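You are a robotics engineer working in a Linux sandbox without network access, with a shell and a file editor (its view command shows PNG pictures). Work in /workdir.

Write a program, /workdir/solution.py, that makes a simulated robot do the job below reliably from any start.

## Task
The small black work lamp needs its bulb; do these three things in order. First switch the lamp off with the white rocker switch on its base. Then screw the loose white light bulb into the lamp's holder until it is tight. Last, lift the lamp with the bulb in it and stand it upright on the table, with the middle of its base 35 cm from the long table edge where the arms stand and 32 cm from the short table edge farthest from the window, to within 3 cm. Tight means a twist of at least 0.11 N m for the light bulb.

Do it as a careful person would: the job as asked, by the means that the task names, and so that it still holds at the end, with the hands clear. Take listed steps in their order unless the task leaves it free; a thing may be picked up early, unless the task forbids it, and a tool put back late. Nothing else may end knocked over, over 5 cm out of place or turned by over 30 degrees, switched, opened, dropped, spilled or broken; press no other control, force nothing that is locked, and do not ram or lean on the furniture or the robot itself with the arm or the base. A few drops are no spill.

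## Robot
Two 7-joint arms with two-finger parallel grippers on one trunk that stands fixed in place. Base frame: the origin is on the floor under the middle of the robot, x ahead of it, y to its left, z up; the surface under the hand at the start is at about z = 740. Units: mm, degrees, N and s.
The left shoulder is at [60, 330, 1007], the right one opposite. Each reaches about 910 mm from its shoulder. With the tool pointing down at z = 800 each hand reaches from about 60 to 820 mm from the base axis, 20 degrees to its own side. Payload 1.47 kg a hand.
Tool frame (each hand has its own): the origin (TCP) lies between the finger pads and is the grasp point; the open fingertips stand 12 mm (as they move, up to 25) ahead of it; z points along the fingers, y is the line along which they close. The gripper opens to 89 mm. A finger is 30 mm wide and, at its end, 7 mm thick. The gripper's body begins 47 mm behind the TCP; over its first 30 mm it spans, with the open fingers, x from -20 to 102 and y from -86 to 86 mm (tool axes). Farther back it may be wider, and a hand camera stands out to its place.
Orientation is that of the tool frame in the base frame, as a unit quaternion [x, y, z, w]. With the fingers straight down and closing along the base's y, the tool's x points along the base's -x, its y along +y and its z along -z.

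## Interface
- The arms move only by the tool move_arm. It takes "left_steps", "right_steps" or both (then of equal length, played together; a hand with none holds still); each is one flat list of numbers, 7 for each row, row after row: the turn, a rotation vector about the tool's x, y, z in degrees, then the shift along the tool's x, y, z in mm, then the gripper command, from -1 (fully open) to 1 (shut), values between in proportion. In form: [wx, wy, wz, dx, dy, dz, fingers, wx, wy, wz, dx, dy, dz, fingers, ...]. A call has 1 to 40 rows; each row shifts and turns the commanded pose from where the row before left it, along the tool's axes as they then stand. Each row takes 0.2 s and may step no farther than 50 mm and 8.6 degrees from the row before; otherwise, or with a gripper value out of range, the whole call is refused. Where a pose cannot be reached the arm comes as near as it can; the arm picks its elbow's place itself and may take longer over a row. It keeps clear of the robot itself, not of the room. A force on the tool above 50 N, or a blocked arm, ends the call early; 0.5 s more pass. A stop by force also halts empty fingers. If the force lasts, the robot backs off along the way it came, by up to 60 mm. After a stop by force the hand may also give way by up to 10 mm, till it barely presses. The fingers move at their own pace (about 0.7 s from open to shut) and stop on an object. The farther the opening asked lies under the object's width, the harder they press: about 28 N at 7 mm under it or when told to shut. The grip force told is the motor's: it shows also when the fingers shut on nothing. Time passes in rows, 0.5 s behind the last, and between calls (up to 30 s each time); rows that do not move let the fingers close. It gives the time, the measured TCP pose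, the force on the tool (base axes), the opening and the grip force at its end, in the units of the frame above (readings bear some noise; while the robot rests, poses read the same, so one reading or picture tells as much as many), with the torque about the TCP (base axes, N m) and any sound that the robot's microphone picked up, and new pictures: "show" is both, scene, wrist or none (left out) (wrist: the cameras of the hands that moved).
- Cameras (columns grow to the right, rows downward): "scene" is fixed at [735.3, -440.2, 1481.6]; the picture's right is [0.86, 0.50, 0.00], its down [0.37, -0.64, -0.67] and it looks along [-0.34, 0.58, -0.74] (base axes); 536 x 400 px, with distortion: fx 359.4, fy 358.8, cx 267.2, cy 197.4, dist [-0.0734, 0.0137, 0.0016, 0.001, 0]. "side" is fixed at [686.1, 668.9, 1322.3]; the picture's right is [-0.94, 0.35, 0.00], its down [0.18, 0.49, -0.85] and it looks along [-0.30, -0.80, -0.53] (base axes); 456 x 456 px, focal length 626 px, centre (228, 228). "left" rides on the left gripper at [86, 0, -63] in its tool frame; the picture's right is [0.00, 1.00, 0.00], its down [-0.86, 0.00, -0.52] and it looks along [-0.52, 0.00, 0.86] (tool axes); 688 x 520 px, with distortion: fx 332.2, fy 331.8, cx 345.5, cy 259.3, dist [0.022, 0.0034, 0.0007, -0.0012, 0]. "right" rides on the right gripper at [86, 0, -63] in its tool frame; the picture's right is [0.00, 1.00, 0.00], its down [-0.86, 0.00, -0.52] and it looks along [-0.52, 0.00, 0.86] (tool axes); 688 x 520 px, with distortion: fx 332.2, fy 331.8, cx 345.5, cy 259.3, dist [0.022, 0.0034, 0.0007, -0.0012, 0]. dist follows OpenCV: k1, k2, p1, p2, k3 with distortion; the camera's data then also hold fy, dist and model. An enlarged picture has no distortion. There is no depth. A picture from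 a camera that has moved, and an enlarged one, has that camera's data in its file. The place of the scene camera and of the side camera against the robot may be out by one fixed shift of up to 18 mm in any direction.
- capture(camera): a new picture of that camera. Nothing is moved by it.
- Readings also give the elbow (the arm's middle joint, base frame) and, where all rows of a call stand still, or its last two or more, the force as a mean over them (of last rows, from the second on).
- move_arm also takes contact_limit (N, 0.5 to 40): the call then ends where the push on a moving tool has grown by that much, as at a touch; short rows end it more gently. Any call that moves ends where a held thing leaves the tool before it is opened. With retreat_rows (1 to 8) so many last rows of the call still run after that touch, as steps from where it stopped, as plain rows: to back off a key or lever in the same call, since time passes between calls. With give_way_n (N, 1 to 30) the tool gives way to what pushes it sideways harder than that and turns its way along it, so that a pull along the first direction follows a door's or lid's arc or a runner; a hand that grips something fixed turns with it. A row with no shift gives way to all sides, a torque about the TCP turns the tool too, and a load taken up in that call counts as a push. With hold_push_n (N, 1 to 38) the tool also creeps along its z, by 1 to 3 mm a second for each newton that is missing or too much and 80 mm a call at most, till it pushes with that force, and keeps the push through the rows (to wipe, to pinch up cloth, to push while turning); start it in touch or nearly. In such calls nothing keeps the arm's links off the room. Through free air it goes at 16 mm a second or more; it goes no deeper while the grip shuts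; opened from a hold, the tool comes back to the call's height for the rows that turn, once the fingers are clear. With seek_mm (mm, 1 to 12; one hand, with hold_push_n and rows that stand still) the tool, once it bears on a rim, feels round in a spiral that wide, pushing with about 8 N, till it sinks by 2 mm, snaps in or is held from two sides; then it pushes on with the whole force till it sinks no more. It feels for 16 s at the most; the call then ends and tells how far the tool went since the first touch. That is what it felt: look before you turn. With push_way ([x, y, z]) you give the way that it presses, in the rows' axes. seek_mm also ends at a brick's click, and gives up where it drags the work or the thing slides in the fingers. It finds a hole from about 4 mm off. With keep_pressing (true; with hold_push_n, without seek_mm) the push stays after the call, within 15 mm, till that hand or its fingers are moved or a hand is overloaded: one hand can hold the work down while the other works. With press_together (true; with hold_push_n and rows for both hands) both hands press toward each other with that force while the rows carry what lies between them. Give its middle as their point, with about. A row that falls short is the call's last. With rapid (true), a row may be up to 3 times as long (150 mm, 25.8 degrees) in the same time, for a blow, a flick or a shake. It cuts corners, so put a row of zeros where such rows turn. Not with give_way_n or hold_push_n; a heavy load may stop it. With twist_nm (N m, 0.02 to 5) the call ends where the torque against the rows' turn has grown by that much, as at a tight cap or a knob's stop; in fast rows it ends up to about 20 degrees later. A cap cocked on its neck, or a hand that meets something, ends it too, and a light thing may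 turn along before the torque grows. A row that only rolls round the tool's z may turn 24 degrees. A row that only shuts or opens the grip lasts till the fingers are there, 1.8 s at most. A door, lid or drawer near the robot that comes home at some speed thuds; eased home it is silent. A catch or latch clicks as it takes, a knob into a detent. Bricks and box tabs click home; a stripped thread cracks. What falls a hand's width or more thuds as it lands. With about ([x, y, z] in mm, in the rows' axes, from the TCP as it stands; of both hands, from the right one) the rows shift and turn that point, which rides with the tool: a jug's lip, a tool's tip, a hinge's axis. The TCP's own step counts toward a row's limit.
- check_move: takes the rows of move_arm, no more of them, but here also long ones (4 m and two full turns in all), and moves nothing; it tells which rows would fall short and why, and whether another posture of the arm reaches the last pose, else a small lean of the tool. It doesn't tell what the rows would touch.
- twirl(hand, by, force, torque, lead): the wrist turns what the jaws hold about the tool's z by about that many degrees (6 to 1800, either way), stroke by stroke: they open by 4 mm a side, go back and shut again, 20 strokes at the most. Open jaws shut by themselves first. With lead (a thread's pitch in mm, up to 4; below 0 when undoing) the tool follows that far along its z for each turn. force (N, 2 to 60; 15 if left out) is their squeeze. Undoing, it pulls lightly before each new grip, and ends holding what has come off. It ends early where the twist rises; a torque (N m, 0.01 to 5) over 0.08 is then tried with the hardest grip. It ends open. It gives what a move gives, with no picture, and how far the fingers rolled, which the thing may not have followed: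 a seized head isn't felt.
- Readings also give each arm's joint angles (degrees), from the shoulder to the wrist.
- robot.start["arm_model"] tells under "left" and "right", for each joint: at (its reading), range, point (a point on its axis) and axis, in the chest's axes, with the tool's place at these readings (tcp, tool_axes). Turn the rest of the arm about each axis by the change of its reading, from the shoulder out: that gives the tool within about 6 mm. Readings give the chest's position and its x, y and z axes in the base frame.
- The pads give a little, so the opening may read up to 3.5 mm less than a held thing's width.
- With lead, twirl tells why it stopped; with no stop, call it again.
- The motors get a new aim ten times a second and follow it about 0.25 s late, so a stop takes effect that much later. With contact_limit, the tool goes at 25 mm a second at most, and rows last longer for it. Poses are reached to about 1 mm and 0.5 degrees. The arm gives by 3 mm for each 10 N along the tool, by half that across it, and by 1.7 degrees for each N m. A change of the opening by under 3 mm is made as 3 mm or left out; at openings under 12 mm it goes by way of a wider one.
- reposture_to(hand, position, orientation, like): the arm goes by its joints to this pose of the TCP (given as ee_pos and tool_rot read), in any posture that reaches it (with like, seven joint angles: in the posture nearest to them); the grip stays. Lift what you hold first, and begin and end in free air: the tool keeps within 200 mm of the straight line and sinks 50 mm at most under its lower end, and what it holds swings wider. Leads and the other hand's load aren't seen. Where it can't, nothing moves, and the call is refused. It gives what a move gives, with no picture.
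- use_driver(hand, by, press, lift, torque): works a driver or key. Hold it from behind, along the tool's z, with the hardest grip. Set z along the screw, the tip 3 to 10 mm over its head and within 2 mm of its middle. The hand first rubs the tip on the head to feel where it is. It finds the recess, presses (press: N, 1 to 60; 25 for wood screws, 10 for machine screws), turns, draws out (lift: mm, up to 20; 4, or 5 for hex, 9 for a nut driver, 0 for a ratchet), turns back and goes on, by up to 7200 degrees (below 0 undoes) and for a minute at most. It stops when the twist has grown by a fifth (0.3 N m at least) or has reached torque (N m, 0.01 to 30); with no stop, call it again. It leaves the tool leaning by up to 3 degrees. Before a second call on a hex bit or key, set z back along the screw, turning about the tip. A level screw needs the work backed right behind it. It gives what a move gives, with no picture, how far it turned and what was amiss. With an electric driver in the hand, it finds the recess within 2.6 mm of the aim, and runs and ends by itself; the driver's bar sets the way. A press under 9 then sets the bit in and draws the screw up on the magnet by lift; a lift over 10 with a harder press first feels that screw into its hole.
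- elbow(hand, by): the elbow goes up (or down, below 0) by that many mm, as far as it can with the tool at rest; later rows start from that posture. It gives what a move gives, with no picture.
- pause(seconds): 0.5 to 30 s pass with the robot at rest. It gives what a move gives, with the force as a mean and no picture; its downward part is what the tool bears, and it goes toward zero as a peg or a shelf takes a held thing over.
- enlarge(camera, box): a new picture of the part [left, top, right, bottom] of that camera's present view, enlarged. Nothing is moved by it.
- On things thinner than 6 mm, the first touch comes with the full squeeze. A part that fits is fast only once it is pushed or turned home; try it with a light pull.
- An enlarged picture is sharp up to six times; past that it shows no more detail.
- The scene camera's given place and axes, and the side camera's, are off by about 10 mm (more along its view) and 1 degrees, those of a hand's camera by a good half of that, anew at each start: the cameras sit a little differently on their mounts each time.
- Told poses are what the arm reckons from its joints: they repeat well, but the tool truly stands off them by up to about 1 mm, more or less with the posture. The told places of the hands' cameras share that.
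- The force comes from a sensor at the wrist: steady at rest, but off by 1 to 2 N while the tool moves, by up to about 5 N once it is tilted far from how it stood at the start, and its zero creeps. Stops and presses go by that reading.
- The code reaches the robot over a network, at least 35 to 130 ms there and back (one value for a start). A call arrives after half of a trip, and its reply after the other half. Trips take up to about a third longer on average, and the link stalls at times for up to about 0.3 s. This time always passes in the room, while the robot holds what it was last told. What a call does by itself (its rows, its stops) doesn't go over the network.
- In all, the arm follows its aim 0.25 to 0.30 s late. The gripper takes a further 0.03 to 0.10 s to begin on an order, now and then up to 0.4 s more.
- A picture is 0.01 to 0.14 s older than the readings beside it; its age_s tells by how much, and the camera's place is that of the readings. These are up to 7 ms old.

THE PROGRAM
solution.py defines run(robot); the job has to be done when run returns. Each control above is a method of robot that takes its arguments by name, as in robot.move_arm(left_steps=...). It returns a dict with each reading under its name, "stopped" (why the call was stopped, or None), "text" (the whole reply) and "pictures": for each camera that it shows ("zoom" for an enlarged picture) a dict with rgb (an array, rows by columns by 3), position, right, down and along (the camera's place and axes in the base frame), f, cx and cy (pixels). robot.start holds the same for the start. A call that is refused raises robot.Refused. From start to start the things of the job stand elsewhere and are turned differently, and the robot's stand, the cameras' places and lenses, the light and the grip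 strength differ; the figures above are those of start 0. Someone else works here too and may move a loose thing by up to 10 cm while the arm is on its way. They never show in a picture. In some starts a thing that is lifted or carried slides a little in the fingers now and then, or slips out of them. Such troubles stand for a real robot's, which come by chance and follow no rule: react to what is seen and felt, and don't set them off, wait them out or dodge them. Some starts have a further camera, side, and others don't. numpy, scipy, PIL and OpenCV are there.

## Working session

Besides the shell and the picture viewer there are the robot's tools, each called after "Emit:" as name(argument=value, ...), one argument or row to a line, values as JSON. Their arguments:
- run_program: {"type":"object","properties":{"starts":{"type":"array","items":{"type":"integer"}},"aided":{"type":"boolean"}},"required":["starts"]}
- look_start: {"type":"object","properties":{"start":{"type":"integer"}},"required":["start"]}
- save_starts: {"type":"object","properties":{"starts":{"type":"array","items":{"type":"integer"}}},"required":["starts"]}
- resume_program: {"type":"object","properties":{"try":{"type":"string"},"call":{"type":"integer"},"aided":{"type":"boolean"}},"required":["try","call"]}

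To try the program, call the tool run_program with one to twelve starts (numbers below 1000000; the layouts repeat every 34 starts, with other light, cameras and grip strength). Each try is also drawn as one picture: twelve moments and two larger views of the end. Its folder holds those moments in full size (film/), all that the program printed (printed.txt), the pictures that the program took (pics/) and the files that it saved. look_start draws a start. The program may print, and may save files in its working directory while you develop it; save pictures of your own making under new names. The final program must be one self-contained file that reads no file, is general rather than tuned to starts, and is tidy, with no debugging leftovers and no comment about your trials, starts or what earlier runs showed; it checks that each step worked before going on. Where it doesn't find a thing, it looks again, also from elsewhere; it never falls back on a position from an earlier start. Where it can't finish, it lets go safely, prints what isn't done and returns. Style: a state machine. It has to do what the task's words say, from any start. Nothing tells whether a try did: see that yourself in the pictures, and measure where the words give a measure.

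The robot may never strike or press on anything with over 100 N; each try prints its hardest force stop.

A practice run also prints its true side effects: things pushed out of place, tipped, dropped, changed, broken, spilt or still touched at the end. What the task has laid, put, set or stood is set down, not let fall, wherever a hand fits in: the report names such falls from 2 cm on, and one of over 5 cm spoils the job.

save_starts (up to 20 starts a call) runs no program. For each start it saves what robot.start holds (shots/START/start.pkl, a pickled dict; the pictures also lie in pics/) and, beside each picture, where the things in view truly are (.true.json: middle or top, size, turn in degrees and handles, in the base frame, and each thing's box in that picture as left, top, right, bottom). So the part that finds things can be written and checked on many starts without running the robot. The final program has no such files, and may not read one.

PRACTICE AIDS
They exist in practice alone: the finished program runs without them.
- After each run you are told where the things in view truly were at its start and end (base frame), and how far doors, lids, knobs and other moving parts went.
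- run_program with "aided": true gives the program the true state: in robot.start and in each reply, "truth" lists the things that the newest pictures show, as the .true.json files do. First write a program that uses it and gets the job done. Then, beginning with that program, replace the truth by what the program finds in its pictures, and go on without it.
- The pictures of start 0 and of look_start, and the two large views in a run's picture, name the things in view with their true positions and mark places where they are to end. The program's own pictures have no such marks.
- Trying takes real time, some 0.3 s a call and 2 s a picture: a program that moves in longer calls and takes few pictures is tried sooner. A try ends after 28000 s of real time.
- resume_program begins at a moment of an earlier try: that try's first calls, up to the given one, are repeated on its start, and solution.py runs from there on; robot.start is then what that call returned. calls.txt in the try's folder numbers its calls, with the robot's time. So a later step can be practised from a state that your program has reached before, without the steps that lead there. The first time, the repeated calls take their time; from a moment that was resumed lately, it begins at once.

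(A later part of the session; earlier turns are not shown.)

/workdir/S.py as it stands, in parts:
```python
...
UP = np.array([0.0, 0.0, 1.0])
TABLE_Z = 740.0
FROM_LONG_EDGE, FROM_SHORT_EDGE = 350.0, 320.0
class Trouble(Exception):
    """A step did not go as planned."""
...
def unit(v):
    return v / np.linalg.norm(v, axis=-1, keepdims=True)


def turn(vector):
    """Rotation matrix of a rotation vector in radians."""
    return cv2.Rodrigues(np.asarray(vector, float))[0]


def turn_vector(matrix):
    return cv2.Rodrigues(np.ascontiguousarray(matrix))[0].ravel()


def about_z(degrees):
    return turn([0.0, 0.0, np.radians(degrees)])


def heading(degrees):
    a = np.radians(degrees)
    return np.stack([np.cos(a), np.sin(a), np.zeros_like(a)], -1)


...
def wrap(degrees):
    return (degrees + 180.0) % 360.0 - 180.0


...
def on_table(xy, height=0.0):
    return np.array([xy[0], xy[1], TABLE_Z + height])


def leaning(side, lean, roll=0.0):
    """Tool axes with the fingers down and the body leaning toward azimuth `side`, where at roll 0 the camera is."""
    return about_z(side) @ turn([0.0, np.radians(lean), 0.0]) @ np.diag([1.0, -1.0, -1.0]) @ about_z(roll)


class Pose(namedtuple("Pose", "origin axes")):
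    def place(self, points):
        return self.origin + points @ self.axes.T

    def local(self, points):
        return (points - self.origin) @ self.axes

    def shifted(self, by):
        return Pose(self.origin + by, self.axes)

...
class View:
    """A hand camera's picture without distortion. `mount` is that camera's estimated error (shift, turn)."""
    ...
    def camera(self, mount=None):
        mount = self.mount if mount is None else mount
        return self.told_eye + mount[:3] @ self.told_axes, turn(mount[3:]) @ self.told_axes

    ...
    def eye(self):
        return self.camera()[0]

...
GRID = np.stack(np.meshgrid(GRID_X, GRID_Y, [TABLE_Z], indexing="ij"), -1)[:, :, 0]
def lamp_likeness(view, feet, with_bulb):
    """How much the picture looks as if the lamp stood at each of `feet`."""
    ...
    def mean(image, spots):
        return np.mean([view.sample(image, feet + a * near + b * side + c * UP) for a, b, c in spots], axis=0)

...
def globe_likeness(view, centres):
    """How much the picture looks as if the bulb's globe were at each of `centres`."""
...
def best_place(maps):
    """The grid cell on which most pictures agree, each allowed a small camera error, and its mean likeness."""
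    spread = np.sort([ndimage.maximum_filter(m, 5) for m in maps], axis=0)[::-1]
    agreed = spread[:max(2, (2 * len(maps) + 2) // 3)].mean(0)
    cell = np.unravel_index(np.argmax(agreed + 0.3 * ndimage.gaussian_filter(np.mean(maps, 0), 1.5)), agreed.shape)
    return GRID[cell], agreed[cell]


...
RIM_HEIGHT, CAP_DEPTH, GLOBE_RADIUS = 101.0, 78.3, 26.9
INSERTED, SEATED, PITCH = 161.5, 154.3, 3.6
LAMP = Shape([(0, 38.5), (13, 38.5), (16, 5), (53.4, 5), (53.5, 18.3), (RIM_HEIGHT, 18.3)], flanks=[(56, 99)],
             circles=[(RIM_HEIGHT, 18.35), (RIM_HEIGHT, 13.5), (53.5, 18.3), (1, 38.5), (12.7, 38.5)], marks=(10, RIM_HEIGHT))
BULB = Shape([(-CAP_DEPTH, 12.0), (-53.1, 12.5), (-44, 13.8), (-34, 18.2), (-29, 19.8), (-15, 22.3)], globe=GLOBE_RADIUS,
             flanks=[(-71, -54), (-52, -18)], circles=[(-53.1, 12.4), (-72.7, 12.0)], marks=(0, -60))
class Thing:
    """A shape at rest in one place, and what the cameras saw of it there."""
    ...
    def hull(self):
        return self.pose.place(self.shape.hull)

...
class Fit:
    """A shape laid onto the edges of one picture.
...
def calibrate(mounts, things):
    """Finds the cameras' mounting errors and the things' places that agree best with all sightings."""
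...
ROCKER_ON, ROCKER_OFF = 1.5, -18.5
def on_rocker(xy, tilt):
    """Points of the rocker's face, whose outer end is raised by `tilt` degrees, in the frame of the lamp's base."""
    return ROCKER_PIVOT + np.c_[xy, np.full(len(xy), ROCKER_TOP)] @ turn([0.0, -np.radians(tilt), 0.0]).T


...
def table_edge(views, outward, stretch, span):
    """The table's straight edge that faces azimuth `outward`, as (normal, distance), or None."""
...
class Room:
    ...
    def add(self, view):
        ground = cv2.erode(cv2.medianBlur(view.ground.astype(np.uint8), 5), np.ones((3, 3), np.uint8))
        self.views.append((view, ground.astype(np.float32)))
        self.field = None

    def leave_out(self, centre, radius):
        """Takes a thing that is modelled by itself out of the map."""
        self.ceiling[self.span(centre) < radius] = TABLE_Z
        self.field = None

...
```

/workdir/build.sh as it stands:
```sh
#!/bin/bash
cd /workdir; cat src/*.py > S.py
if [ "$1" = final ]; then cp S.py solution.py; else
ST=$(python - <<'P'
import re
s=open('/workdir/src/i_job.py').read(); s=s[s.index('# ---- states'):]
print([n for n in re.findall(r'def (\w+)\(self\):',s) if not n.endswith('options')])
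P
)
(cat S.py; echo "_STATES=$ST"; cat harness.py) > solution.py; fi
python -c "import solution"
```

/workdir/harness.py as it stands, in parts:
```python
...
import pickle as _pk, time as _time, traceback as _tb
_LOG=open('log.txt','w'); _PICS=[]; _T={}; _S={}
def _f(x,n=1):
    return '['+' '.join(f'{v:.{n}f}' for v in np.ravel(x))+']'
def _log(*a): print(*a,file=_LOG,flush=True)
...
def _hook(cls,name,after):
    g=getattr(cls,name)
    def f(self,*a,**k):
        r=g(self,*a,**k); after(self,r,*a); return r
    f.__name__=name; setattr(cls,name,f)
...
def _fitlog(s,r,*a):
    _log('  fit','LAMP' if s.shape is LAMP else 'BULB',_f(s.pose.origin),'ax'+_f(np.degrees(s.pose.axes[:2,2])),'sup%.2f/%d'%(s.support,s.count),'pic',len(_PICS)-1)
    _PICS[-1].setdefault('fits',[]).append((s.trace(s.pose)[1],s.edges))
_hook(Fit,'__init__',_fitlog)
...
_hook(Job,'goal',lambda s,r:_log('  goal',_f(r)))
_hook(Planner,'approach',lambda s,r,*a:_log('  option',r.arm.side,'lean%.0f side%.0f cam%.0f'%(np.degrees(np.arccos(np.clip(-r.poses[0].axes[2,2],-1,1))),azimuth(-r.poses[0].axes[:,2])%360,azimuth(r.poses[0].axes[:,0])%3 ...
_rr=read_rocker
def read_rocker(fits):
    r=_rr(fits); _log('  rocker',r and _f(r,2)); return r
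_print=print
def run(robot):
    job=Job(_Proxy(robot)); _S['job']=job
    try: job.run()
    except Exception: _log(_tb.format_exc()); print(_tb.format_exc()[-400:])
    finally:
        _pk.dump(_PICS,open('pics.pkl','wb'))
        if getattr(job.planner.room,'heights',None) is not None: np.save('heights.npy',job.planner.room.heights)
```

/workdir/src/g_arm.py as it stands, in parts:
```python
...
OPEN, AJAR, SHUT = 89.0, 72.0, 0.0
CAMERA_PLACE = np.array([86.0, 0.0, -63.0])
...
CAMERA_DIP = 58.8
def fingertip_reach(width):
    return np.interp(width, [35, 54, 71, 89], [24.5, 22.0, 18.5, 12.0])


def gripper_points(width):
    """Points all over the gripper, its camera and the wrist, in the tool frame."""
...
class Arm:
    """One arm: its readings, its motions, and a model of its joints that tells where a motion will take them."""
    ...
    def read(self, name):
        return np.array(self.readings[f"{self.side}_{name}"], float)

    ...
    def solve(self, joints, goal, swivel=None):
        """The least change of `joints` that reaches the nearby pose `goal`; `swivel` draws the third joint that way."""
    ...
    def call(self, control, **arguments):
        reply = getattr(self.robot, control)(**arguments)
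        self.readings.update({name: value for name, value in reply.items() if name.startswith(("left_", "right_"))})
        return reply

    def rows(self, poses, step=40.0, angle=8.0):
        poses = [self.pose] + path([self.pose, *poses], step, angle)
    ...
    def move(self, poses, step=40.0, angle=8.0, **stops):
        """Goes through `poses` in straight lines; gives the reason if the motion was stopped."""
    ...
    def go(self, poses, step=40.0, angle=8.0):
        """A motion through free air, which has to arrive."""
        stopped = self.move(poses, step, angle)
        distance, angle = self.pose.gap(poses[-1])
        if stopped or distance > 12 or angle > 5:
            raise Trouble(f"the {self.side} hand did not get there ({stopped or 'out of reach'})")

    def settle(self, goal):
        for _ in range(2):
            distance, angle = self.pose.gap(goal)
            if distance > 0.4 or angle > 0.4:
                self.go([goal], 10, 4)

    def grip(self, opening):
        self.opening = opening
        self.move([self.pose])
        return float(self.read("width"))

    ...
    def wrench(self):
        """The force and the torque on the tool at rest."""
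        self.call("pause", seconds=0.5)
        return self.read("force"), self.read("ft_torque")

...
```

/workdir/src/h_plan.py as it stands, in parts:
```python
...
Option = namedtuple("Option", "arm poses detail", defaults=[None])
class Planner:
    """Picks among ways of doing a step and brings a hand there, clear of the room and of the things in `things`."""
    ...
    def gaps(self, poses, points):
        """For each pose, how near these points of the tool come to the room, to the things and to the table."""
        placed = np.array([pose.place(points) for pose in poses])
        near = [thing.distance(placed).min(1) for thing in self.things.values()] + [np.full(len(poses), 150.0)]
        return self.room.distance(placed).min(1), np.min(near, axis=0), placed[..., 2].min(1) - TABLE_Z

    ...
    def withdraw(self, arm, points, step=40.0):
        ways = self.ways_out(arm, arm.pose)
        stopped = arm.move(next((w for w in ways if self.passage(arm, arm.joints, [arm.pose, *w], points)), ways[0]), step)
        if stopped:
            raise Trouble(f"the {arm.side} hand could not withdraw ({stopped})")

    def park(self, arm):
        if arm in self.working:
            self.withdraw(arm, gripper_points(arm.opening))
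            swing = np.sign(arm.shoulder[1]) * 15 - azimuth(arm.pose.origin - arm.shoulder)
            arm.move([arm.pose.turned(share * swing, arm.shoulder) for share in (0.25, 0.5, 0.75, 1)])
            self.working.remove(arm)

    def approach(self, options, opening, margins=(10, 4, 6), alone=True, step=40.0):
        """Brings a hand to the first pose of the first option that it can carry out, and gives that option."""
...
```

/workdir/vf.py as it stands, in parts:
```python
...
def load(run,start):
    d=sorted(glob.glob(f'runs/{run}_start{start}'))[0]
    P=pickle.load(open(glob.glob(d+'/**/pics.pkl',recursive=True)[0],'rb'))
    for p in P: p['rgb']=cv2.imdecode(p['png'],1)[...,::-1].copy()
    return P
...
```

View /workdir/v/a.png

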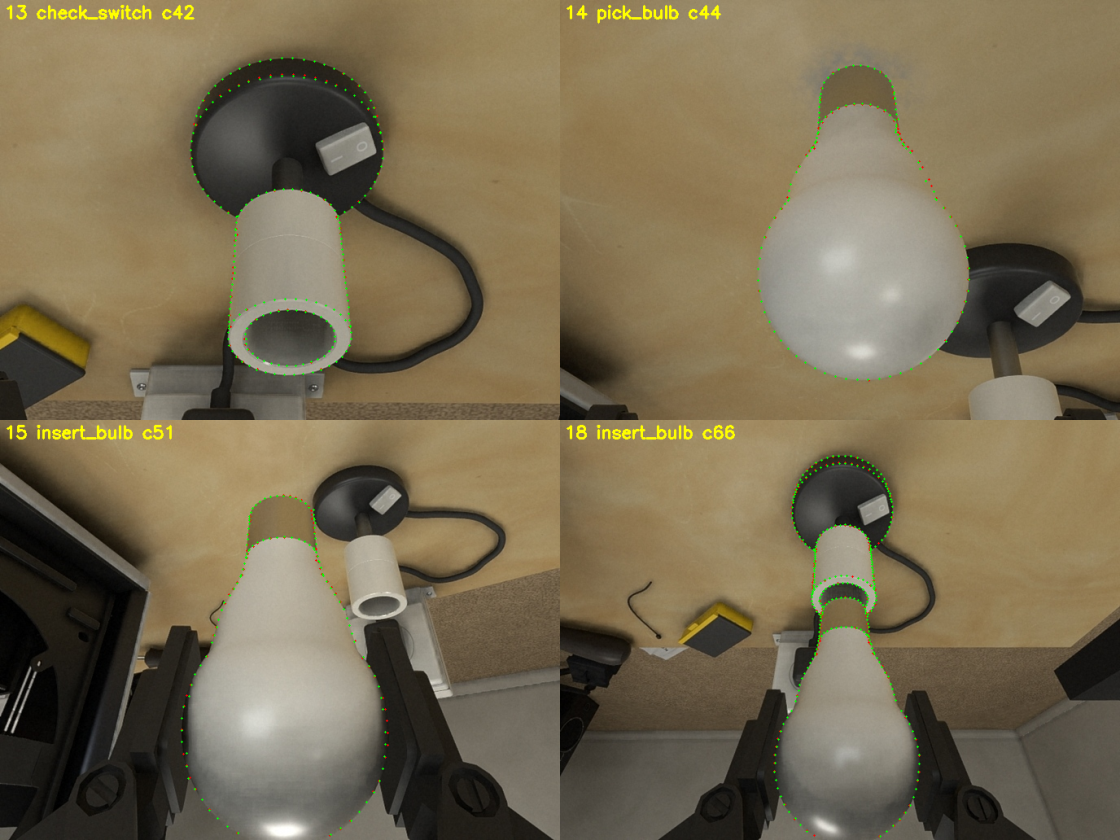

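```bash
cd /workdir; cat > src/i_job.py <<'E'


# ---------------------------------------------------------------- the job

UPRIGHT = np.eye(3)
LYING_TILT = 78.3
PUSH, TWIST_AIM, TWIST_ENOUGH = 7.0, 0.18, 0.14
HOLDER_WIDTH, HOLDER_GRIP_HEIGHT, LAMP_LIFT = 36.6, 78.0, 32.0
HOVER_HEIGHT = RIM_HEIGHT + CAP_DEPTH + 6
Stroke = namedtuple("Stroke", "lean side span")


def looking(arm, target, side, dip, distance, roll):
    """The option of looking down at `target` from azimuth `side`, the camera rolled about its line of sight."""
    sight = -heading(side) * np.cos(np.radians(dip)) - UP * np.sin(np.radians(dip))
    axes = turn(np.radians(roll) * sight) @ leaning(side, CAMERA_DIP - dip)
    return Option(arm, [Pose(target - distance * sight - axes @ CAMERA_PLACE, axes)])


def holding(held, globe, side):
    """The tool pose that has the bulb, `held` in the tool frame, upright at `globe`, the camera at azimuth `side`."""
    down = -held.axes[:, 2]
    outward = unit(CAMERA_PLACE - (CAMERA_PLACE @ down) * down)
    axes = about_z(side) @ np.array([outward, np.cross(-down, outward), -down])
    return Pose(globe - axes @ held.origin, axes)


class Job:
    """Each state is a method that does one step, checks it, and gives the next state."""

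    def __init__(self, robot):
        readings = dict(robot.start)
        self.arms = [Arm(robot, readings, side) for side in ("left", "right")]
        self.planner = Planner(self.arms)
        self.things = self.planner.things
        self.overview = [View(readings["pictures"][arm.side], arm.mount) for arm in self.arms]
        for view in self.overview:
            self.planner.room.add(view)
        self.sighted, self.looks = [], Counter()
        self.switched_off = self.inserted = self.tight = self.placed = False
        self.yaw = self.stroke = self.held = self.arm = None
        self.presses = self.turned_seated = 0

    def run(self):
        state, troubles = self.survey, 0
        while state:
            try:
                state = state()
            except Trouble as trouble:
                print(f"{state.__name__}: {trouble}")
                troubles += 1
                state = self.recover if troubles < 3 else None

    # ---- seeing

    @property
    def lamp(self):
        return self.things["lamp"]

    @property
    def bulb(self):
        return self.things["bulb"]

    def expect(self, name, pose):
        self.things[name] = Thing(LAMP if name == "lamp" else BULB, pose)
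        self.planner.room.leave_out(pose.origin, 50 if name == "lamp" else 40)

    def fit(self, view, name, search=20, tilt=1.0):
        thing = self.things[name]
        screens = [other for other in self.things.values() if other is not thing]
        return Fit(view, thing.shape, [thing.pose], search, tilt, screens)

    def observe(self, arm, name):
        """Measures a thing that rests on the table from where the hand is."""
        fit = self.fit(arm.view(self.things[name].hull), name)
        if fit.support < 0.6:
            raise Trouble(f"the {name} is not where it was")
        thing = self.things[name]
        shift = (fit.pose.origin - thing.pose.origin) * [1, 1, 0]
        if self.looks[arm] >= 2 and np.linalg.norm(shift) > 4:
            self.expect(name, thing.pose.shifted(shift))
            thing = self.things[name]
        if not thing.sightings:
            self.sighted.append(thing)
        thing.sightings.append(fit)
        self.looks[arm] += 1
        calibrate([arm.mount for arm in self.arms], self.sighted)
        return fit

    def look(self, arms, name, sides):
        target = self.things[name].hull.mean(0)
        options = [looking(arm, target, side, dip, distance, roll) for distance in (240, 300) for side in sides
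                   for dip in (50, 58) for roll in (0, 30, -30) for arm in arms]
        arm = self.planner.approach(options, OPEN, margins=(20, 25, 25)).arm
        self.planner.room.add(arm.view())
        return arm

    def see_assembled(self, arm):
        """Measures the lamp with the bulb in its holder; gives the lamp's fit and the height of the globe."""
        view = arm.view(np.r_[self.lamp.hull, self.bulb.hull])
        lamp = self.fit(view, "lamp", 15)
        if lamp.support < 0.5:
            raise Trouble("the lamp is not where it was")
        bulb = Fit(view, BULB, [Pose(lamp.pose.place((self.bulb.pose.origin[2] - TABLE_Z) * UP), UPRIGHT)], 8, 2.0,
                   [Thing(LAMP, lamp.pose)])
        if bulb.support < 0.5:
            raise Trouble("the bulb is not in the holder")
        height = lamp.pose.local(bulb.pose.place(-45 * UP))[2] + 45
        foot = on_table(lamp.pose.place(HOLDER_GRIP_HEIGHT * UP))
        self.expect("lamp", Pose(foot, UPRIGHT))
        self.expect("bulb", Pose(foot + height * UP, UPRIGHT))
        return lamp, height

    def see_held(self, view):
        tool = self.arm.pose
        guess = Pose(tool.place(self.held.origin), tool.axes @ self.held.axes)
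        fit = Fit(view, BULB, [guess], 5, tilt=5.0)
        if fit.support < 0.5:
            raise Trouble("the bulb was not seen in the hand")
        self.hold(Pose(tool.local(fit.pose.origin), tool.axes.T @ fit.pose.axes))
        return Thing(BULB, fit.pose)

    def hold(self, held):
        self.held = held
        self.planner.load = held.place(BULB.hull) if held else np.zeros((0, 3))

    def goal(self):
        edges = table_edge(self.overview, 180, (-150, 200), (-420, -100)), table_edge(self.overview, 90, (-560, -320), (100, 520))
        if None in edges:
            raise Trouble("the table's edges were not found")
        (long_normal, long_edge), (short_normal, short_edge) = edges
        return on_table(np.linalg.solve([long_normal, short_normal], [long_edge - FROM_LONG_EDGE, short_edge - FROM_SHORT_EDGE]))

    # ---- states

    def survey(self):
        free = [arm for arm in self.arms if not (self.held and arm is self.arm)]
        views = []
        for (x, y, lean), sign in itertools.product(((300, 170, -15), (450, 160, 8)), (1, -1)):
            arm = max(free, key=lambda arm: sign * arm.shoulder[1])
            pose = Pose(on_table((x, sign * y), 335), leaning(180, lean))
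            self.planner.approach([Option(arm, [pose])], OPEN, alone=len(free) == 1)
            views.append(arm.view())
            self.planner.room.add(views[-1])
        self.overview += views
        foot, likeness = best_place([lamp_likeness(view, GRID, self.inserted) for view in views])
        _log("  lamp", foot, likeness)
        self.expect("lamp", Pose(foot, UPRIGHT))
        if self.inserted:
            self.expect("bulb", Pose(foot + SEATED * UP, UPRIGHT))
            self.see_assembled(self.look(self.arms, "lamp", range(150, 271, 30)))
            return self.move_lamp if self.tight else self.reach_bulb
        if self.held:
            self.observe(self.look(free, "lamp", range(150, 271, 30)), "lamp")
            return self.insert_bulb
        foot, likeness = best_place([globe_likeness(view, GRID + CAP_DEPTH * UP) for view in views])
        _log("  bulb", foot, likeness)
        self.expect("bulb", Pose(foot + CAP_DEPTH * UP, UPRIGHT))
        return self.pick_bulb if self.switched_off else self.find_switch

    def recover(self):
        arm = self.arm
        if arm:
            if self.held and abs(arm.grip(SHUT) - 2 * GLOBE_RADIUS) > 6:
                self.hold(None)
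            if not self.held:
                arm.grip(AJAR)
            self.planner.park(arm)
        return self.survey

    def find_switch(self):
        fits = [self.observe(self.look([arm], "lamp", side + np.array([0, 15, -15, 30, -30])), "lamp")
                for arm in self.arms[::-1] for side in (185, 255)]
        reading = read_rocker(fits)
        if not reading:
            raise Trouble("the switch was not seen")
        self.yaw, offness = reading
        return self.press_switch

    def press_options(self):
        """Tool poses in which the lowest edge of the shut fingertips holds the rocker's outer end down, best first."""
        base = Pose(self.lamp.pose.origin, about_z(self.yaw))
        spot, ahead, beside = base.place(on_rocker([(5.3, 0), (6.3, 0), (5.3, 1)], ROCKER_OFF))
        normal = np.cross(ahead - spot, beside - spot)
        tip = np.array([(x, y, fingertip_reach(SHUT)) for x in (-15, 15) for y in (-6.5, 6.5)])
        backs = tip * [0.55, 2, 1] - 8 * UP
        poses, costs = [], []
        for side, lean, roll in itertools.product(range(0, 360, 20), (20, 30, 40, 50), range(-180, 180, 30)):
            axes = leaning(side, lean, roll)
            heights = tip @ axes.T @ normal
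            weights = np.exp(heights.min() - heights)
            if (backs @ axes.T @ normal).min() > heights.min() + 2:
                poses.append(Pose(spot - axes @ (weights @ tip / weights.sum()), axes))
                costs.append(lean / 60 - 0.3 * np.cos(np.radians(side - 180)) - 0.2 * min(weights.sum(), 2))
        body = gripper_points(SHUT)
        body = body[body[:, 2] < 5]
        room, things, _ = np.minimum(*(self.planner.gaps([pose.shifted(up * UP) for pose in poses], body) for up in (0, 15)))
        merit = np.minimum(room, 45) / 25 + np.minimum(things, 13) / 5 - costs
        return [Option(arm, [poses[k].shifted(40 * UP), poses[k]])
                for k in np.argsort(-merit) if things[k] >= 5 for arm in self.arms]

    def press_switch(self):
        arm, (hover, pressed), _ = self.planner.approach(self.press_options(), SHUT, margins=(10, 2, 6))
        self.arm = arm
        self.fit(arm.view(self.lamp.hull), "lamp")
        arm.go([pressed.shifted(9 * UP)], 15)
        arm.settle(pressed.shifted(9 * UP))
        arm.move([arm.pose.shifted(-22 * UP)], 2, contact_limit=(14, 25, 38)[min(self.presses, 2)])
        self.presses += 1
        arm.move([hover], 15)
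        self.expect("lamp", self.lamp.pose)
        return self.check_switch

    def check_switch(self):
        sides = sorted(range(90, 271, 15), key=lambda side: abs(abs(wrap(side - self.yaw)) - 70))
        reading = read_rocker([self.observe(self.look([self.arm], "lamp", sides[:4]), "lamp")])
        if not reading:
            raise Trouble("the switch was not seen")
        self.yaw, offness = reading
        self.switched_off = offness > 0
        if not self.switched_off and self.presses >= 3:
            raise Trouble("the switch is still on")
        return self.pick_bulb if self.switched_off else self.press_switch

    def insertion(self, held, side):
        foot = self.lamp.pose.origin
        return [holding(held, foot + height * UP, side) for height in (HOVER_HEIGHT + 20, INSERTED)]

    def pick_options(self):
        globe = self.bulb.pose.origin
        for lean, side, arm in itertools.product((20, 30), (240, 210, 270, 180, 150, 120, 90), self.near_arms(globe)):
            grasp = Pose(globe, leaning(side, lean))
            lifted = Pose(on_table(globe, HOVER_HEIGHT + 20), grasp.axes)
            held = Pose(np.zeros(3), grasp.axes.T)
            yield Option(arm, [grasp.shifted(-75 * grasp.axes[:, 2]), grasp, lifted, *self.insertion(held, side)], side)

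    def near_arms(self, point):
        return sorted(self.arms, key=lambda arm: np.linalg.norm(arm.shoulder - point) - 60 * (arm is self.arm))

    def pick_bulb(self):
        arm, (_, grasp, lifted, *_), self.side = self.planner.approach(self.pick_options(), AJAR, margins=(20, 6, 6))
        self.arm = arm
        self.observe(arm, "bulb")
        grasp = Pose(self.bulb.pose.origin, grasp.axes)
        arm.go([grasp.shifted(-45 * grasp.axes[:, 2]), grasp], 12)
        arm.settle(grasp)
        self.fit(arm.view(self.bulb.hull), "bulb", 5)
        if abs(arm.grip(SHUT) - 2 * GLOBE_RADIUS) > 5:
            raise Trouble("the bulb is not between the fingers")
        self.hold(Pose(np.zeros(3), arm.pose.axes.T @ self.things.pop("bulb").pose.axes))
        arm.go([Pose(np.r_[grasp.origin[:2], lifted.origin[2]], grasp.axes)], 20)
        return self.insert_bulb

    def insert_bulb(self):
        arm = self.arm
        self.see_held(arm.view(arm.pose.place(self.planner.load)))
        sides = self.side, 240, 210, 270, 180, 150, 120, 90
        options = [Option(arm, self.insertion(self.held, side), side) for side in sides]
        side = self.planner.approach(options, 2 * GLOBE_RADIUS, step=25).detail
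        mouth = self.lamp.pose.place(RIM_HEIGHT * UP)
        for _ in range(4):
            arm.go([holding(self.held, on_table(mouth, HOVER_HEIGHT), side)], 10, 4)
            view = arm.view(np.r_[self.lamp.hull, arm.pose.place(self.planner.load)])
            bulb = self.see_held(view)
            lamp = Fit(view, LAMP, [self.lamp.pose], 10, screens=[bulb])
            if lamp.support < 0.5:
                raise Trouble("the holder was not seen")
            cap = bulb.pose.place(-CAP_DEPTH * UP)
            mouth = lamp.pose.place(RIM_HEIGHT * UP)
            if np.linalg.norm((cap - mouth)[:2]) < 1.5 and bulb.pose.axes[2, 2] > np.cos(np.radians(1.5)):
                break
        aim = arm.pose.shifted((mouth - cap) * [1, 1, 0])
        arm.move([aim.shifted(-2 * UP), aim.shifted(-32 * UP)], 2, contact_limit=6)
        globe = arm.pose.place(self.held.origin)
        depth = TABLE_Z + RIM_HEIGHT + CAP_DEPTH - globe[2]
        if depth < 14:
            raise Trouble(f"the cap went only {depth:.0f} mm into the holder")
        arm.grip(AJAR)
        self.hold(None)
        self.inserted = True
        self.expect("bulb", Pose(globe, UPRIGHT))
        self.see_assembled(arm)
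        return self.reach_bulb

    def swing(self, stroke):
        return [Pose(self.bulb.pose.origin, leaning(stroke.side - turned, stroke.lean)) for turned in (0, stroke.span)]

    def stroke_options(self):
        """Swings of a leaning hand about the lamp's axis that are clear of the room, best first."""
        sides, globe, found = np.arange(60, 301, 10), self.bulb.pose.origin, []
        for lean in (20, 30):
            room = self.planner.gaps([Pose(globe, leaning(side, lean)) for side in sides], gripper_points(AJAR))[0]
            for arm, span, k in itertools.product(self.arms, (120, 90, 60), range(len(sides))):
                if k >= span // 10:
                    merit = min(room[k - span // 10:k + 1].min(), 40) / 20 + span / 100 - lean / 50 + 0.5 * (arm is self.arm)
                    merit -= abs(sides[k] - span / 2 - 220) / 300 + np.linalg.norm(arm.shoulder - globe) / 1000
                    found.append((merit, arm, Stroke(lean, sides[k], span)))
        for _, arm, stroke in sorted(found, key=lambda entry: -entry[0]):
            yield Option(arm, self.swing(stroke), stroke)

    def reach_bulb(self):
        self.arm, _, self.stroke = self.planner.approach(self.stroke_options(), AJAR, step=20)
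        return self.grip_bulb

    def grip_bulb(self):
        arm = self.arm
        self.see_assembled(arm)
        start = self.swing(self.stroke)[0]
        arm.settle(start)
        return self.screw_bulb

    def bear_down(self, arm, unloaded):
        """Presses the lamp onto the table, so that it does not turn along."""
        for _ in range(4):
            missing = PUSH - (arm.read("force") - unloaded)[2]
            if abs(missing) < 1.5:
                return
            arm.move([arm.pose.shifted(-np.clip(missing / 2, -3, 3) * UP)], 1.5)

    def twist(self, arm, degrees, **stops):
        """Turns the held bulb clockwise and follows its thread down; gives how far it went."""
        start = arm.pose
        angles = np.linspace(0, degrees, int(np.ceil(degrees / 5)) + 1)[1:]
        arm.move([start.turned(-a, start.origin).shifted(-a / 360 * PITCH * UP) for a in angles], **stops)
        return -np.degrees(turn_vector(arm.pose.axes @ start.axes.T)[2])

    def screw_bulb(self):
        arm, span = self.arm, self.stroke.span
        unloaded = arm.wrench()[0]
        if abs(arm.grip(SHUT) - 2 * GLOBE_RADIUS) > 5:
            raise Trouble("the bulb is not between the fingers")
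        self.bear_down(arm, unloaded)
        turned, twists = self.twist(arm, span, twist_nm=0.09), [0.0]
        while turned < span - 5 and np.mean(twists[-2:]) < TWIST_AIM and len(twists) < 12:
            self.bear_down(arm, unloaded)
            turned += self.twist(arm, 4)
            twists.append(arm.read("ft_torque")[2])
        arm.grip(AJAR)
        twist = np.mean(twists[-2:]) - arm.wrench()[1][2]
        height = self.bulb.pose.origin[2] - TABLE_Z - turned / 360 * PITCH
        self.expect("bulb", Pose(on_table(arm.pose.origin, max(height, SEATED)), UPRIGHT))
        _log("  turned", turned, "twist", twist, "height", height)
        if twist > TWIST_ENOUGH:
            self.tight = self.see_assembled(arm)[1] < SEATED + 2
            if not self.tight:
                raise Trouble("the bulb binds before it is seated")
            return self.move_lamp
        if height < SEATED + 0.5:
            self.turned_seated += turned
            if self.turned_seated > 300:
                raise Trouble("the bulb does not get tight")
        arm.go(self.swing(self.stroke)[:1])
        return self.grip_bulb

    def carry_options(self, goal):
        foot = self.lamp.pose.origin
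        sides = sorted(range(100, 261, 10), key=lambda side: abs(side - 190))
        for side, lean, arm in itertools.product(sides, (55, 65), self.near_arms((foot + goal) / 2)):
            take, put = (Pose(place + HOLDER_GRIP_HEIGHT * UP, leaning(side, lean)) for place in (foot, goal))
            yield Option(arm, [take.shifted(80 * heading(side)), take, take.shifted(LAMP_LIFT * UP),
                               put.shifted(LAMP_LIFT * UP), put, put.shifted(80 * heading(side))])

    def move_lamp(self):
        goal = self.goal()
        arm, (before, take, _, above, put, after), _ = self.planner.approach(self.carry_options(goal), AJAR)
        self.arm = arm
        self.see_assembled(arm)
        take = Pose(self.lamp.pose.origin + HOLDER_GRIP_HEIGHT * UP, take.axes)
        arm.go([take], 15)
        arm.settle(take)
        if abs(arm.grip(SHUT) - HOLDER_WIDTH) > 4:
            raise Trouble("the holder is not between the fingers")
        arm.go([take.shifted(LAMP_LIFT * UP)], 8)
        arm.wrench()
        stopped = arm.move([above], 5, 2, contact_limit=4)
        arm.wrench()
        if stopped:
            print("carry:", stopped[:80])
        arm.move([arm.pose.shifted(-(LAMP_LIFT + 8) * UP)], 2, contact_limit=4)
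        arm.wrench()
        arm.grip(AJAR)
        foot = on_table(arm.pose.origin)
        arm.go([arm.pose.shifted(after.origin - put.origin)], 15)
        self.expect("lamp", Pose(foot, UPRIGHT))
        self.expect("bulb", Pose(foot + SEATED * UP, UPRIGHT))
        self.see_assembled(arm)
        self.planner.park(arm)
        return None


def run(robot):
    Job(robot).run()
E
python - <<'E'
s=open('/workdir/src/g_arm.py').read()
s=s.replace("if distance > 0.4 or angle > 0.4:","if distance > 1.0 or angle > 0.8:")
s=s.replace('''        reply = getattr(self.robot, control)(**arguments)
''','''        try:
            reply = getattr(self.robot, control)(**arguments)
        except self.robot.Refused as refusal:
            raise Trouble(f"{control} was refused ({refusal})") from refusal
''')
open('/workdir/src/g_arm.py','w').write(s)
s=open('/workdir/src/h_plan.py').read()
s=s.replace("points)), ways[0]), step)","points)), ways[1]), step)")
open('/workdir/src/h_plan.py','w').write(s)
s=open('/workdir/harness.py').read()
s=s.replace("r.detail and r.detail[1:]","r.detail and _f(r.detail,0)")
s=s.replace("_rr=read_rocker","_hook(Job,'see_assembled',lambda s,r,*a:_log('  height %.1f'%r[1]))\n_rr=read_rocker")
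s=s.replace("    _PICS[-1].setdefault(","    t=_T.get('work lamp' if s.shape is LAMP else 'light bulb'); _FITS.append(dict(shape='L' if s.shape is LAMP else 'B',state=_S.get('state'),rel=tuple(s.relative),pose=tuple(s.pose),truth=t,pic=len(_PICS)-1,sup=s.support,cam=s.view.camera()))\n    _PICS[-1].setdefault(")
s=s.replace("_PICS=[];","_PICS=[]; _FITS=[];").replace("        _pk.dump(_PICS,","        _pk.dump(_FITS,open('fits.pkl','wb')); _pk.dump(_PICS,")
s=s.replace("_print=print\n","_print=print\ndef print(*a): _print(*a); _log('!!',*a)\n")
open('/workdir/harness.py','w').write(s)
E
./build.sh
```

```text
(no output)
```

Emit:
run_program(
  starts=[3,8,13],
  aided=true,
)

```text
start 3: the program crashed; ended at 0 s after 0 calls; force stops 0; side effects: none; picture: runs/016_start3/film.png
truly, at the start (base frame, mm): lamp switch middle [577.0, 79.0, 758.0], turned to 10.0 degrees (shut -10.0, open 10.0); work lamp middle [599.0, 89.0, 790.0], turned -70.0 degrees; table corner top [630.0, -70.0, 740.0], turned -90.0 degrees; lamp plug middle [630.0, 234.0, 806.0], turned 0.0 degrees; light bulb middle [600.0, -50.0, 792.0], turned -90.0 degrees; lamp cord middle [557.0, 195.0, 746.0]; memory stick middle [627.0, -140.0, 744.0], turned -10.0 degrees; memory stick middle [635.0, -171.0, 744.0], turned -1.0 degrees; memory stick middle [627.0, -201.0, 744.0], turned 8.0 degrees; fan speed button middle [817.0, -64.0, 1073.0], slid to -0.0 (shut 0.0, open 2.0); reset button middle [822.0, -87.0, 1074.0], slid to -0.0 (shut 0.0, open 2.0); power button middle [821.0, -33.0, 1073.0], slid to -0.0 (shut 0.0, open 2.0)
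truly, at the end (base frame, mm): lamp switch middle [577.0, 79.0, 758.0], turned to 10.0 degrees (shut -10.0, open 10.0); work lamp middle [599.0, 89.0, 790.0], turned -70.0 degrees; table corner top [630.0, -70.0, 740.0], turned -90.0 degrees; lamp plug middle [630.0, 234.0, 806.0], turned 0.0 degrees; light bulb middle [600.0, -50.0, 792.0], turned -90.0 degrees; lamp cord middle [557.0, 195.0, 746.0]; memory stick middle [627.0, -140.0, 744.0], turned -10.0 degrees; memory stick middle [635.0, -171.0, 744.0], turned -1.0 degrees; memory stick middle [627.0, -201.0, 744.0], turned 8.0 degrees; fan speed button middle [817.0, -64.0, 1073.0], slid to -0.0 (shut 0.0, open 2.0); reset button middle [822.0, -87.0, 1074.0], slid to -0.0 (shut 0.0, open 2.0); power button middle [821.0, -33.0, 1073.0], slid to -0.0 (shut 0.0, open 2.0)
truly, parts that move: lamp switch turns from -10 (shut) to 10 (open) degrees: 10 at the start, 10 to 10 on the way, 10 at the end; fan speed button slides from 0 (shut) to 2 (open) mm: -0 at the start, -0 to -0 on the way, -0 at the end; reset button slides from 0 (shut) to 2 (open) mm: -0 at the start, -0 to -0 on the way, -0 at the end; power button slides from 0 (shut) to 2 (open) mm: -0 at the start, -0 to -0 on the way, -0 at the end
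Traceback (most recent call last):
  File "solution.py", line 1261, in run
    job=Job(_Proxy(robot)); _S['job']=job
            ~~~~~~^^^^^^^
  File "solution.py", line 1211, in __init__
    def __init__(s,r): s._r=r; s.start=r.start; s.Refused=r.Refused; s.n=0; s._truth(r.start)
                                                                            ~~~~~~~~^^^^^^^^^
  File "solution.py", line 1218, in _truth
    if x['name']=='lamp switch' and (old is None or old['now']!=x['now']): _log('  TRUTH switch',x['now'])
                                                                           ~~~~^^^^^^^^^^^^^^^^^^^^^^^^^^^
  File "solution.py", line 1209, in _log
    def _log(*a): print(*a,file=_LOG,flush=True)
                  ~~~~~^^^^^^^^^^^^^^^^^^^^^^^^^
TypeError: print() got an unexpected keyword argument 'file'

start 8: the program crashed; ended at 0 s after 0 calls; force stops 0; side effects: none; picture: runs/016_start8/film.png
truly, at the start (base frame, mm): lamp switch middle [617.0, 77.0, 758.0], turned to 10.0 degrees (shut -10.0, open 10.0); work lamp middle [598.0, 92.0, 790.0], turned 47.0 degrees; table corner top [630.0, -120.0, 740.0], turned -90.0 degrees; light bulb middle [600.0, -100.0, 792.0], turned -90.0 degrees; lamp plug middle [630.0, 184.0, 806.0], turned 0.0 degrees; lamp cord middle [580.0, 90.0, 775.0]; memory stick middle [627.0, -190.0, 744.0], turned -10.0 degrees; memory stick middle [635.0, -221.0, 744.0], turned -1.0 degrees; fan speed button middle [817.0, -114.0, 1073.0], slid to -0.0 (shut 0.0, open 2.0); memory stick middle [627.0, -251.0, 744.0], turned 8.0 degrees; reset button middle [822.0, -137.0, 1074.0], slid to -0.0 (shut 0.0, open 2.0); power button middle [821.0, -83.0, 1073.0], slid to -0.0 (shut 0.0,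 open 2.0); bit case lid middle [749.0, 186.0, 759.0], turned to -0.0 degrees (shut 0.0, open 150.0); tester switch middle [662.0, -405.0, 771.0], turned to -10.0 degrees (shut -10.0, open 10.0); bit case middle [748.0, 186.0, 748.0], turned -50.0 degrees
truly, at the end (base frame, mm): lamp switch middle [617.0, 77.0, 758.0], turned to 10.0 degrees (shut -10.0, open 10.0); work lamp middle [598.0, 92.0, 790.0], turned 47.0 degrees; table corner top [630.0, -120.0, 740.0], turned -90.0 degrees; light bulb middle [600.0, -100.0, 792.0], turned -90.0 degrees; lamp plug middle [630.0, 184.0, 806.0], turned 0.0 degrees; lamp cord middle [580.0, 90.0, 775.0]; memory stick middle [627.0, -190.0, 744.0], turned -10.0 degrees; memory stick middle [635.0, -221.0, 744.0], turned -1.0 degrees; fan speed button middle [817.0, -114.0, 1073.0], slid to -0.0 (shut 0.0, open 2.0); memory stick middle [627.0, -251.0, 744.0], turned 8.0 degrees; reset button middle [822.0, -137.0, 1074.0], slid to -0.0 (shut 0.0, open 2.0); power button middle [821.0, -83.0, 1073.0], slid to -0.0 (shut 0.0, open 2.0); bit case lid middle [749.0, 186.0, 759.0], turned to -0.0 degrees (shut 0.0, open 150.0); tester switch middle [662.0, -405.0, 771.0], turned to -10.0 degrees (shut -10.0, open 10.0); bit case middle [748.0, 186.0, 748.0], turned -50.0 degrees
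truly, parts that move: lamp switch turns from -10 (shut) to 10 (open) degrees: 10 at the start, 10 to 10 on the way, 10 at the end; fan speed button slides from 0 (shut) to 2 (open) mm: -0 at the start, -0 to -0 on the way, -0 at the end; reset button slides from 0 (shut) to 2 (open) mm: -0 at the start, -0 to -0 on the way, -0 at the end; power button slides from 0 (shut) to 2 (open) mm: -0 at the start, -0 to -0 on the way, -0 at the end; bit case lid turns from 0 (shut) to 150 (open) degrees: -0 at the start, -0 to -0 on the way, -0 at the end; tester switch turns from -10 (shut) to 10 (open) degrees: -10 at the start, -10 to -10 on the way, -10 at the end
Traceback (most recent call last):
  File "solution.py", line 1261, in run
    job=Job(_Proxy(robot)); _S['job']=job
            ~~~~~~^^^^^^^
  File "solution.py", line 1211, in __init__
    def __init__(s,r): s._r=r; s.start=r.start; s.Refused=r.Refused; s.n=0; s._truth(r.start)
                                                                            ~~~~~~~~^^^^^^^^^
  File "solution.py", line 1218, in _truth
    if x['name']=='lamp switch' and (old is None or old['now']!=x['now']): _log('  TRUTH switch',x['now'])
                                                                           ~~~~^^^^^^^^^^^^^^^^^^^^^^^^^^^
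  File "solution.py", line 1209, in _log
    def _log(*a): print(*a,file=_LOG,flush=True)
                  ~~~~~^^^^^^^^^^^^^^^^^^^^^^^^^
TypeError: print() got an unexpected keyword argument 'file'

start 13: the program crashed; ended at 0 s after 0 calls; force stops 0; side effects: none; picture: runs/016_start13/film.png
truly, at the start (base frame, mm): lamp switch middle [726.0, -30.0, 758.0], turned to 10.0 degrees (shut -10.0, open 10.0); work lamp middle [702.0, -24.0, 790.0], turned 71.0 degrees; table corner top [630.0, -120.0, 740.0], turned -90.0 degrees; lamp plug middle [630.0, 184.0, 806.0], turned 0.0 degrees; light bulb middle [600.0, -100.0, 792.0], turned -90.0 degrees; lamp cord middle [653.0, 35.0, 747.0]; power button middle [821.0, -83.0, 1073.0], slid to -0.0 (shut 0.0, open 2.0); bit case lid middle [748.0, 186.0, 759.0], turned to -0.0 degrees (shut 0.0, open 150.0); bit case middle [748.0, 186.0, 748.0], turned -50.0 degrees; fan speed button middle [817.0, -113.0, 1073.0], slid to -0.0 (shut 0.0, open 2.0)
truly, at the end (base frame, mm): lamp switch middle [726.0, -30.0, 758.0], turned to 10.0 degrees (shut -10.0, open 10.0); work lamp middle [702.0, -24.0, 790.0], turned 71.0 degrees; table corner top [630.0, -120.0, 740.0], turned -90.0 degrees; lamp plug middle [630.0, 184.0, 806.0], turned 0.0 degrees; light bulb middle [600.0, -100.0, 792.0], turned -90.0 degrees; lamp cord middle [653.0, 35.0, 747.0]; power button middle [821.0, -83.0, 1073.0], slid to -0.0 (shut 0.0, open 2.0); bit case lid middle [748.0, 186.0, 759.0], turned to -0.0 degrees (shut 0.0, open 150.0); bit case middle [748.0, 186.0, 748.0], turned -50.0 degrees; fan speed button middle [817.0, -113.0, 1073.0], slid to -0.0 (shut 0.0, open 2.0)
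truly, parts that move: lamp switch turns from -10 (shut) to 10 (open) degrees: 10 at the start, 10 to 10 on the way, 10 at the end; power button slides from 0 (shut) to 2 (open) mm: -0 at the start, -0 to -0 on the way, -0 at the end; bit case lid turns from 0 (shut) to 150 (open) degrees: -0 at the start, -0 to -0 on the way, -0 at the end; fan speed button slides from 0 (shut) to 2 (open) mm: -0 at the start, -0 to -0 on the way, -0 at the end
Traceback (most recent call last):
  File "solution.py", line 1261, in run
    job=Job(_Proxy(robot)); _S['job']=job
            ~~~~~~^^^^^^^
  File "solution.py", line 1211, in __init__
    def __init__(s,r): s._r=r; s.start=r.start; s.Refused=r.Refused; s.n=0; s._truth(r.start)
                                                                            ~~~~~~~~^^^^^^^^^
  File "solution.py", line 1218, in _truth
    if x['name']=='lamp switch' and (old is None or old['now']!=x['now']): _log('  TRUTH switch',x['now'])
                                                                           ~~~~^^^^^^^^^^^^^^^^^^^^^^^^^^^
  File "solution.py", line 1209, in _log
    def _log(*a): print(*a,file=_LOG,flush=True)
                  ~~~~~^^^^^^^^^^^^^^^^^^^^^^^^^
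TypeError: print() got an unexpected keyword argument 'file'
```

```bash
cd /workdir; sed -i 's/^def _log(\*a): print(\*a,file=_LOG,flush=True)/def _log(*a): _LOG.write(" ".join(map(str,a))+"\\n"); _LOG.flush()/' harness.py; cat > smoke.py <<'E'
import pickle,solution
class R:
    start=pickle.load(open('shots/3/start.pkl','rb'))
    class Refused(Exception): pass
    def __getattr__(s,n):
        def f(**k): raise R.Refused('smoke')
        return f
solution.run(R())
E
echo 'python smoke.py | tail -1; rm -f pics.pkl fits.pkl heights.npy; python -m pyflakes S.py 2>/dev/null | head' >> build.sh; ./build.sh
```

```text
survey: move_arm was refused (smoke)
```

Emit:
run_program(
  starts=[8],
  aided=true,
)

```text
start 8: the program ran to its end; ended at 288 s after 171 calls; force stops 0; side effects: none; picture: runs/017_start8/film.png
truly, at the start (base frame, mm): lamp switch middle [617.0, 77.0, 758.0], turned to 10.0 degrees (shut -10.0, open 10.0); work lamp middle [598.0, 92.0, 790.0], turned 47.0 degrees; table corner top [630.0, -120.0, 740.0], turned -90.0 degrees; light bulb middle [600.0, -100.0, 792.0], turned -90.0 degrees; lamp plug middle [630.0, 184.0, 806.0], turned 0.0 degrees; lamp cord middle [580.0, 90.0, 775.0]; memory stick middle [627.0, -190.0, 744.0], turned -10.0 degrees; memory stick middle [635.0, -221.0, 744.0], turned -1.0 degrees; fan speed button middle [817.0, -114.0, 1073.0], slid to -0.0 (shut 0.0, open 2.0); memory stick middle [627.0, -251.0, 744.0], turned 8.0 degrees; reset button middle [822.0, -137.0, 1074.0], slid to -0.0 (shut 0.0, open 2.0); power button middle [821.0, -83.0, 1073.0], slid to -0.0 (shut 0.0, open 2.0); bit case lid middle [749.0, 186.0, 759.0], turned to -0.0 degrees (shut 0.0, open 150.0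); tester switch middle [662.0, -405.0, 771.0], turned to -10.0 degrees (shut -10.0, open 10.0); bit case middle [748.0, 186.0, 748.0], turned -50.0 degrees
truly, at the end (base frame, mm): lamp switch middle [621.0, -92.0, 758.0], turned to -10.0 degrees (shut -10.0, open 10.0); work lamp middle [634.0, -71.0, 790.0], turned -36.0 degrees; table corner top [630.0, -120.0, 740.0], turned -90.0 degrees; speed dial middle [664.0, -454.0, 777.0], turned to 0.0 degrees (shut 0.0, open 270.0); tester switch middle [662.0, -405.0, 771.0], turned to -10.0 degrees (shut -10.0, open 10.0); processor middle [600.0, -565.0, 746.0], turned -82.0 degrees; chip tray middle [600.0, -565.0, 743.0], turned -82.0 degrees; fan tester middle [675.0, -452.0, 758.0], turned -90.0 degrees; block battery middle [675.0, -502.0, 753.0], turned -90.0 degrees; lamp plug middle [630.0, 184.0, 806.0], turned 0.0 degrees; memory stick middle [627.0, -251.0, 744.0], turned 8.0 degrees; memory module middle [597.0, -735.0, 804.0], turned -90.0 degrees; memory stick middle [635.0, -221.0, 744.0], turned -1.0 degrees; memory stick middle [627.0, -190.0, 744.0], turned -10.0 degrees; light bulb middle [634.0, -71.0, 868.0], turned -173.0 degrees; spare mainboard middle [655.0, -735.0, 803.0], turned -90.0 degrees
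truly, parts that move: lamp switch turns from -10 (shut) to 10 (open) degrees: 10 at the start, -10 to 10 on the way, -10 at the end; fan speed button slides from 0 (shut) to 2 (open) mm: -0 at the start, -0 to -0 on the way, -0 at the end; reset button slides from 0 (shut) to 2 (open) mm: -0 at the start, -0 to -0 on the way, -0 at the end; power button slides from 0 (shut) to 2 (open) mm: -0 at the start, -0 to -0 on the way, -0 at the end; bit case lid turns from 0 (shut) to 150 (open) degrees: -0 at the start, -0 to -0 on the way, -0 at the end; tester switch turns from -10 (shut) to 10 (open) degrees: -10 at the start, -10 to -10 on the way, -10 at the end; speed dial turns from 0 (shut) to 270 (open) degrees: 0 at the start, 0 to 0 on the way, 0 at the end; case fan rotor turns from 0 (shut) to 360 (open) degrees: -0 at the start, -0 to -0 on the way, -0 at the end
carry: stopped in row 37 (right hand): the force on the tool changed by as much as was
```

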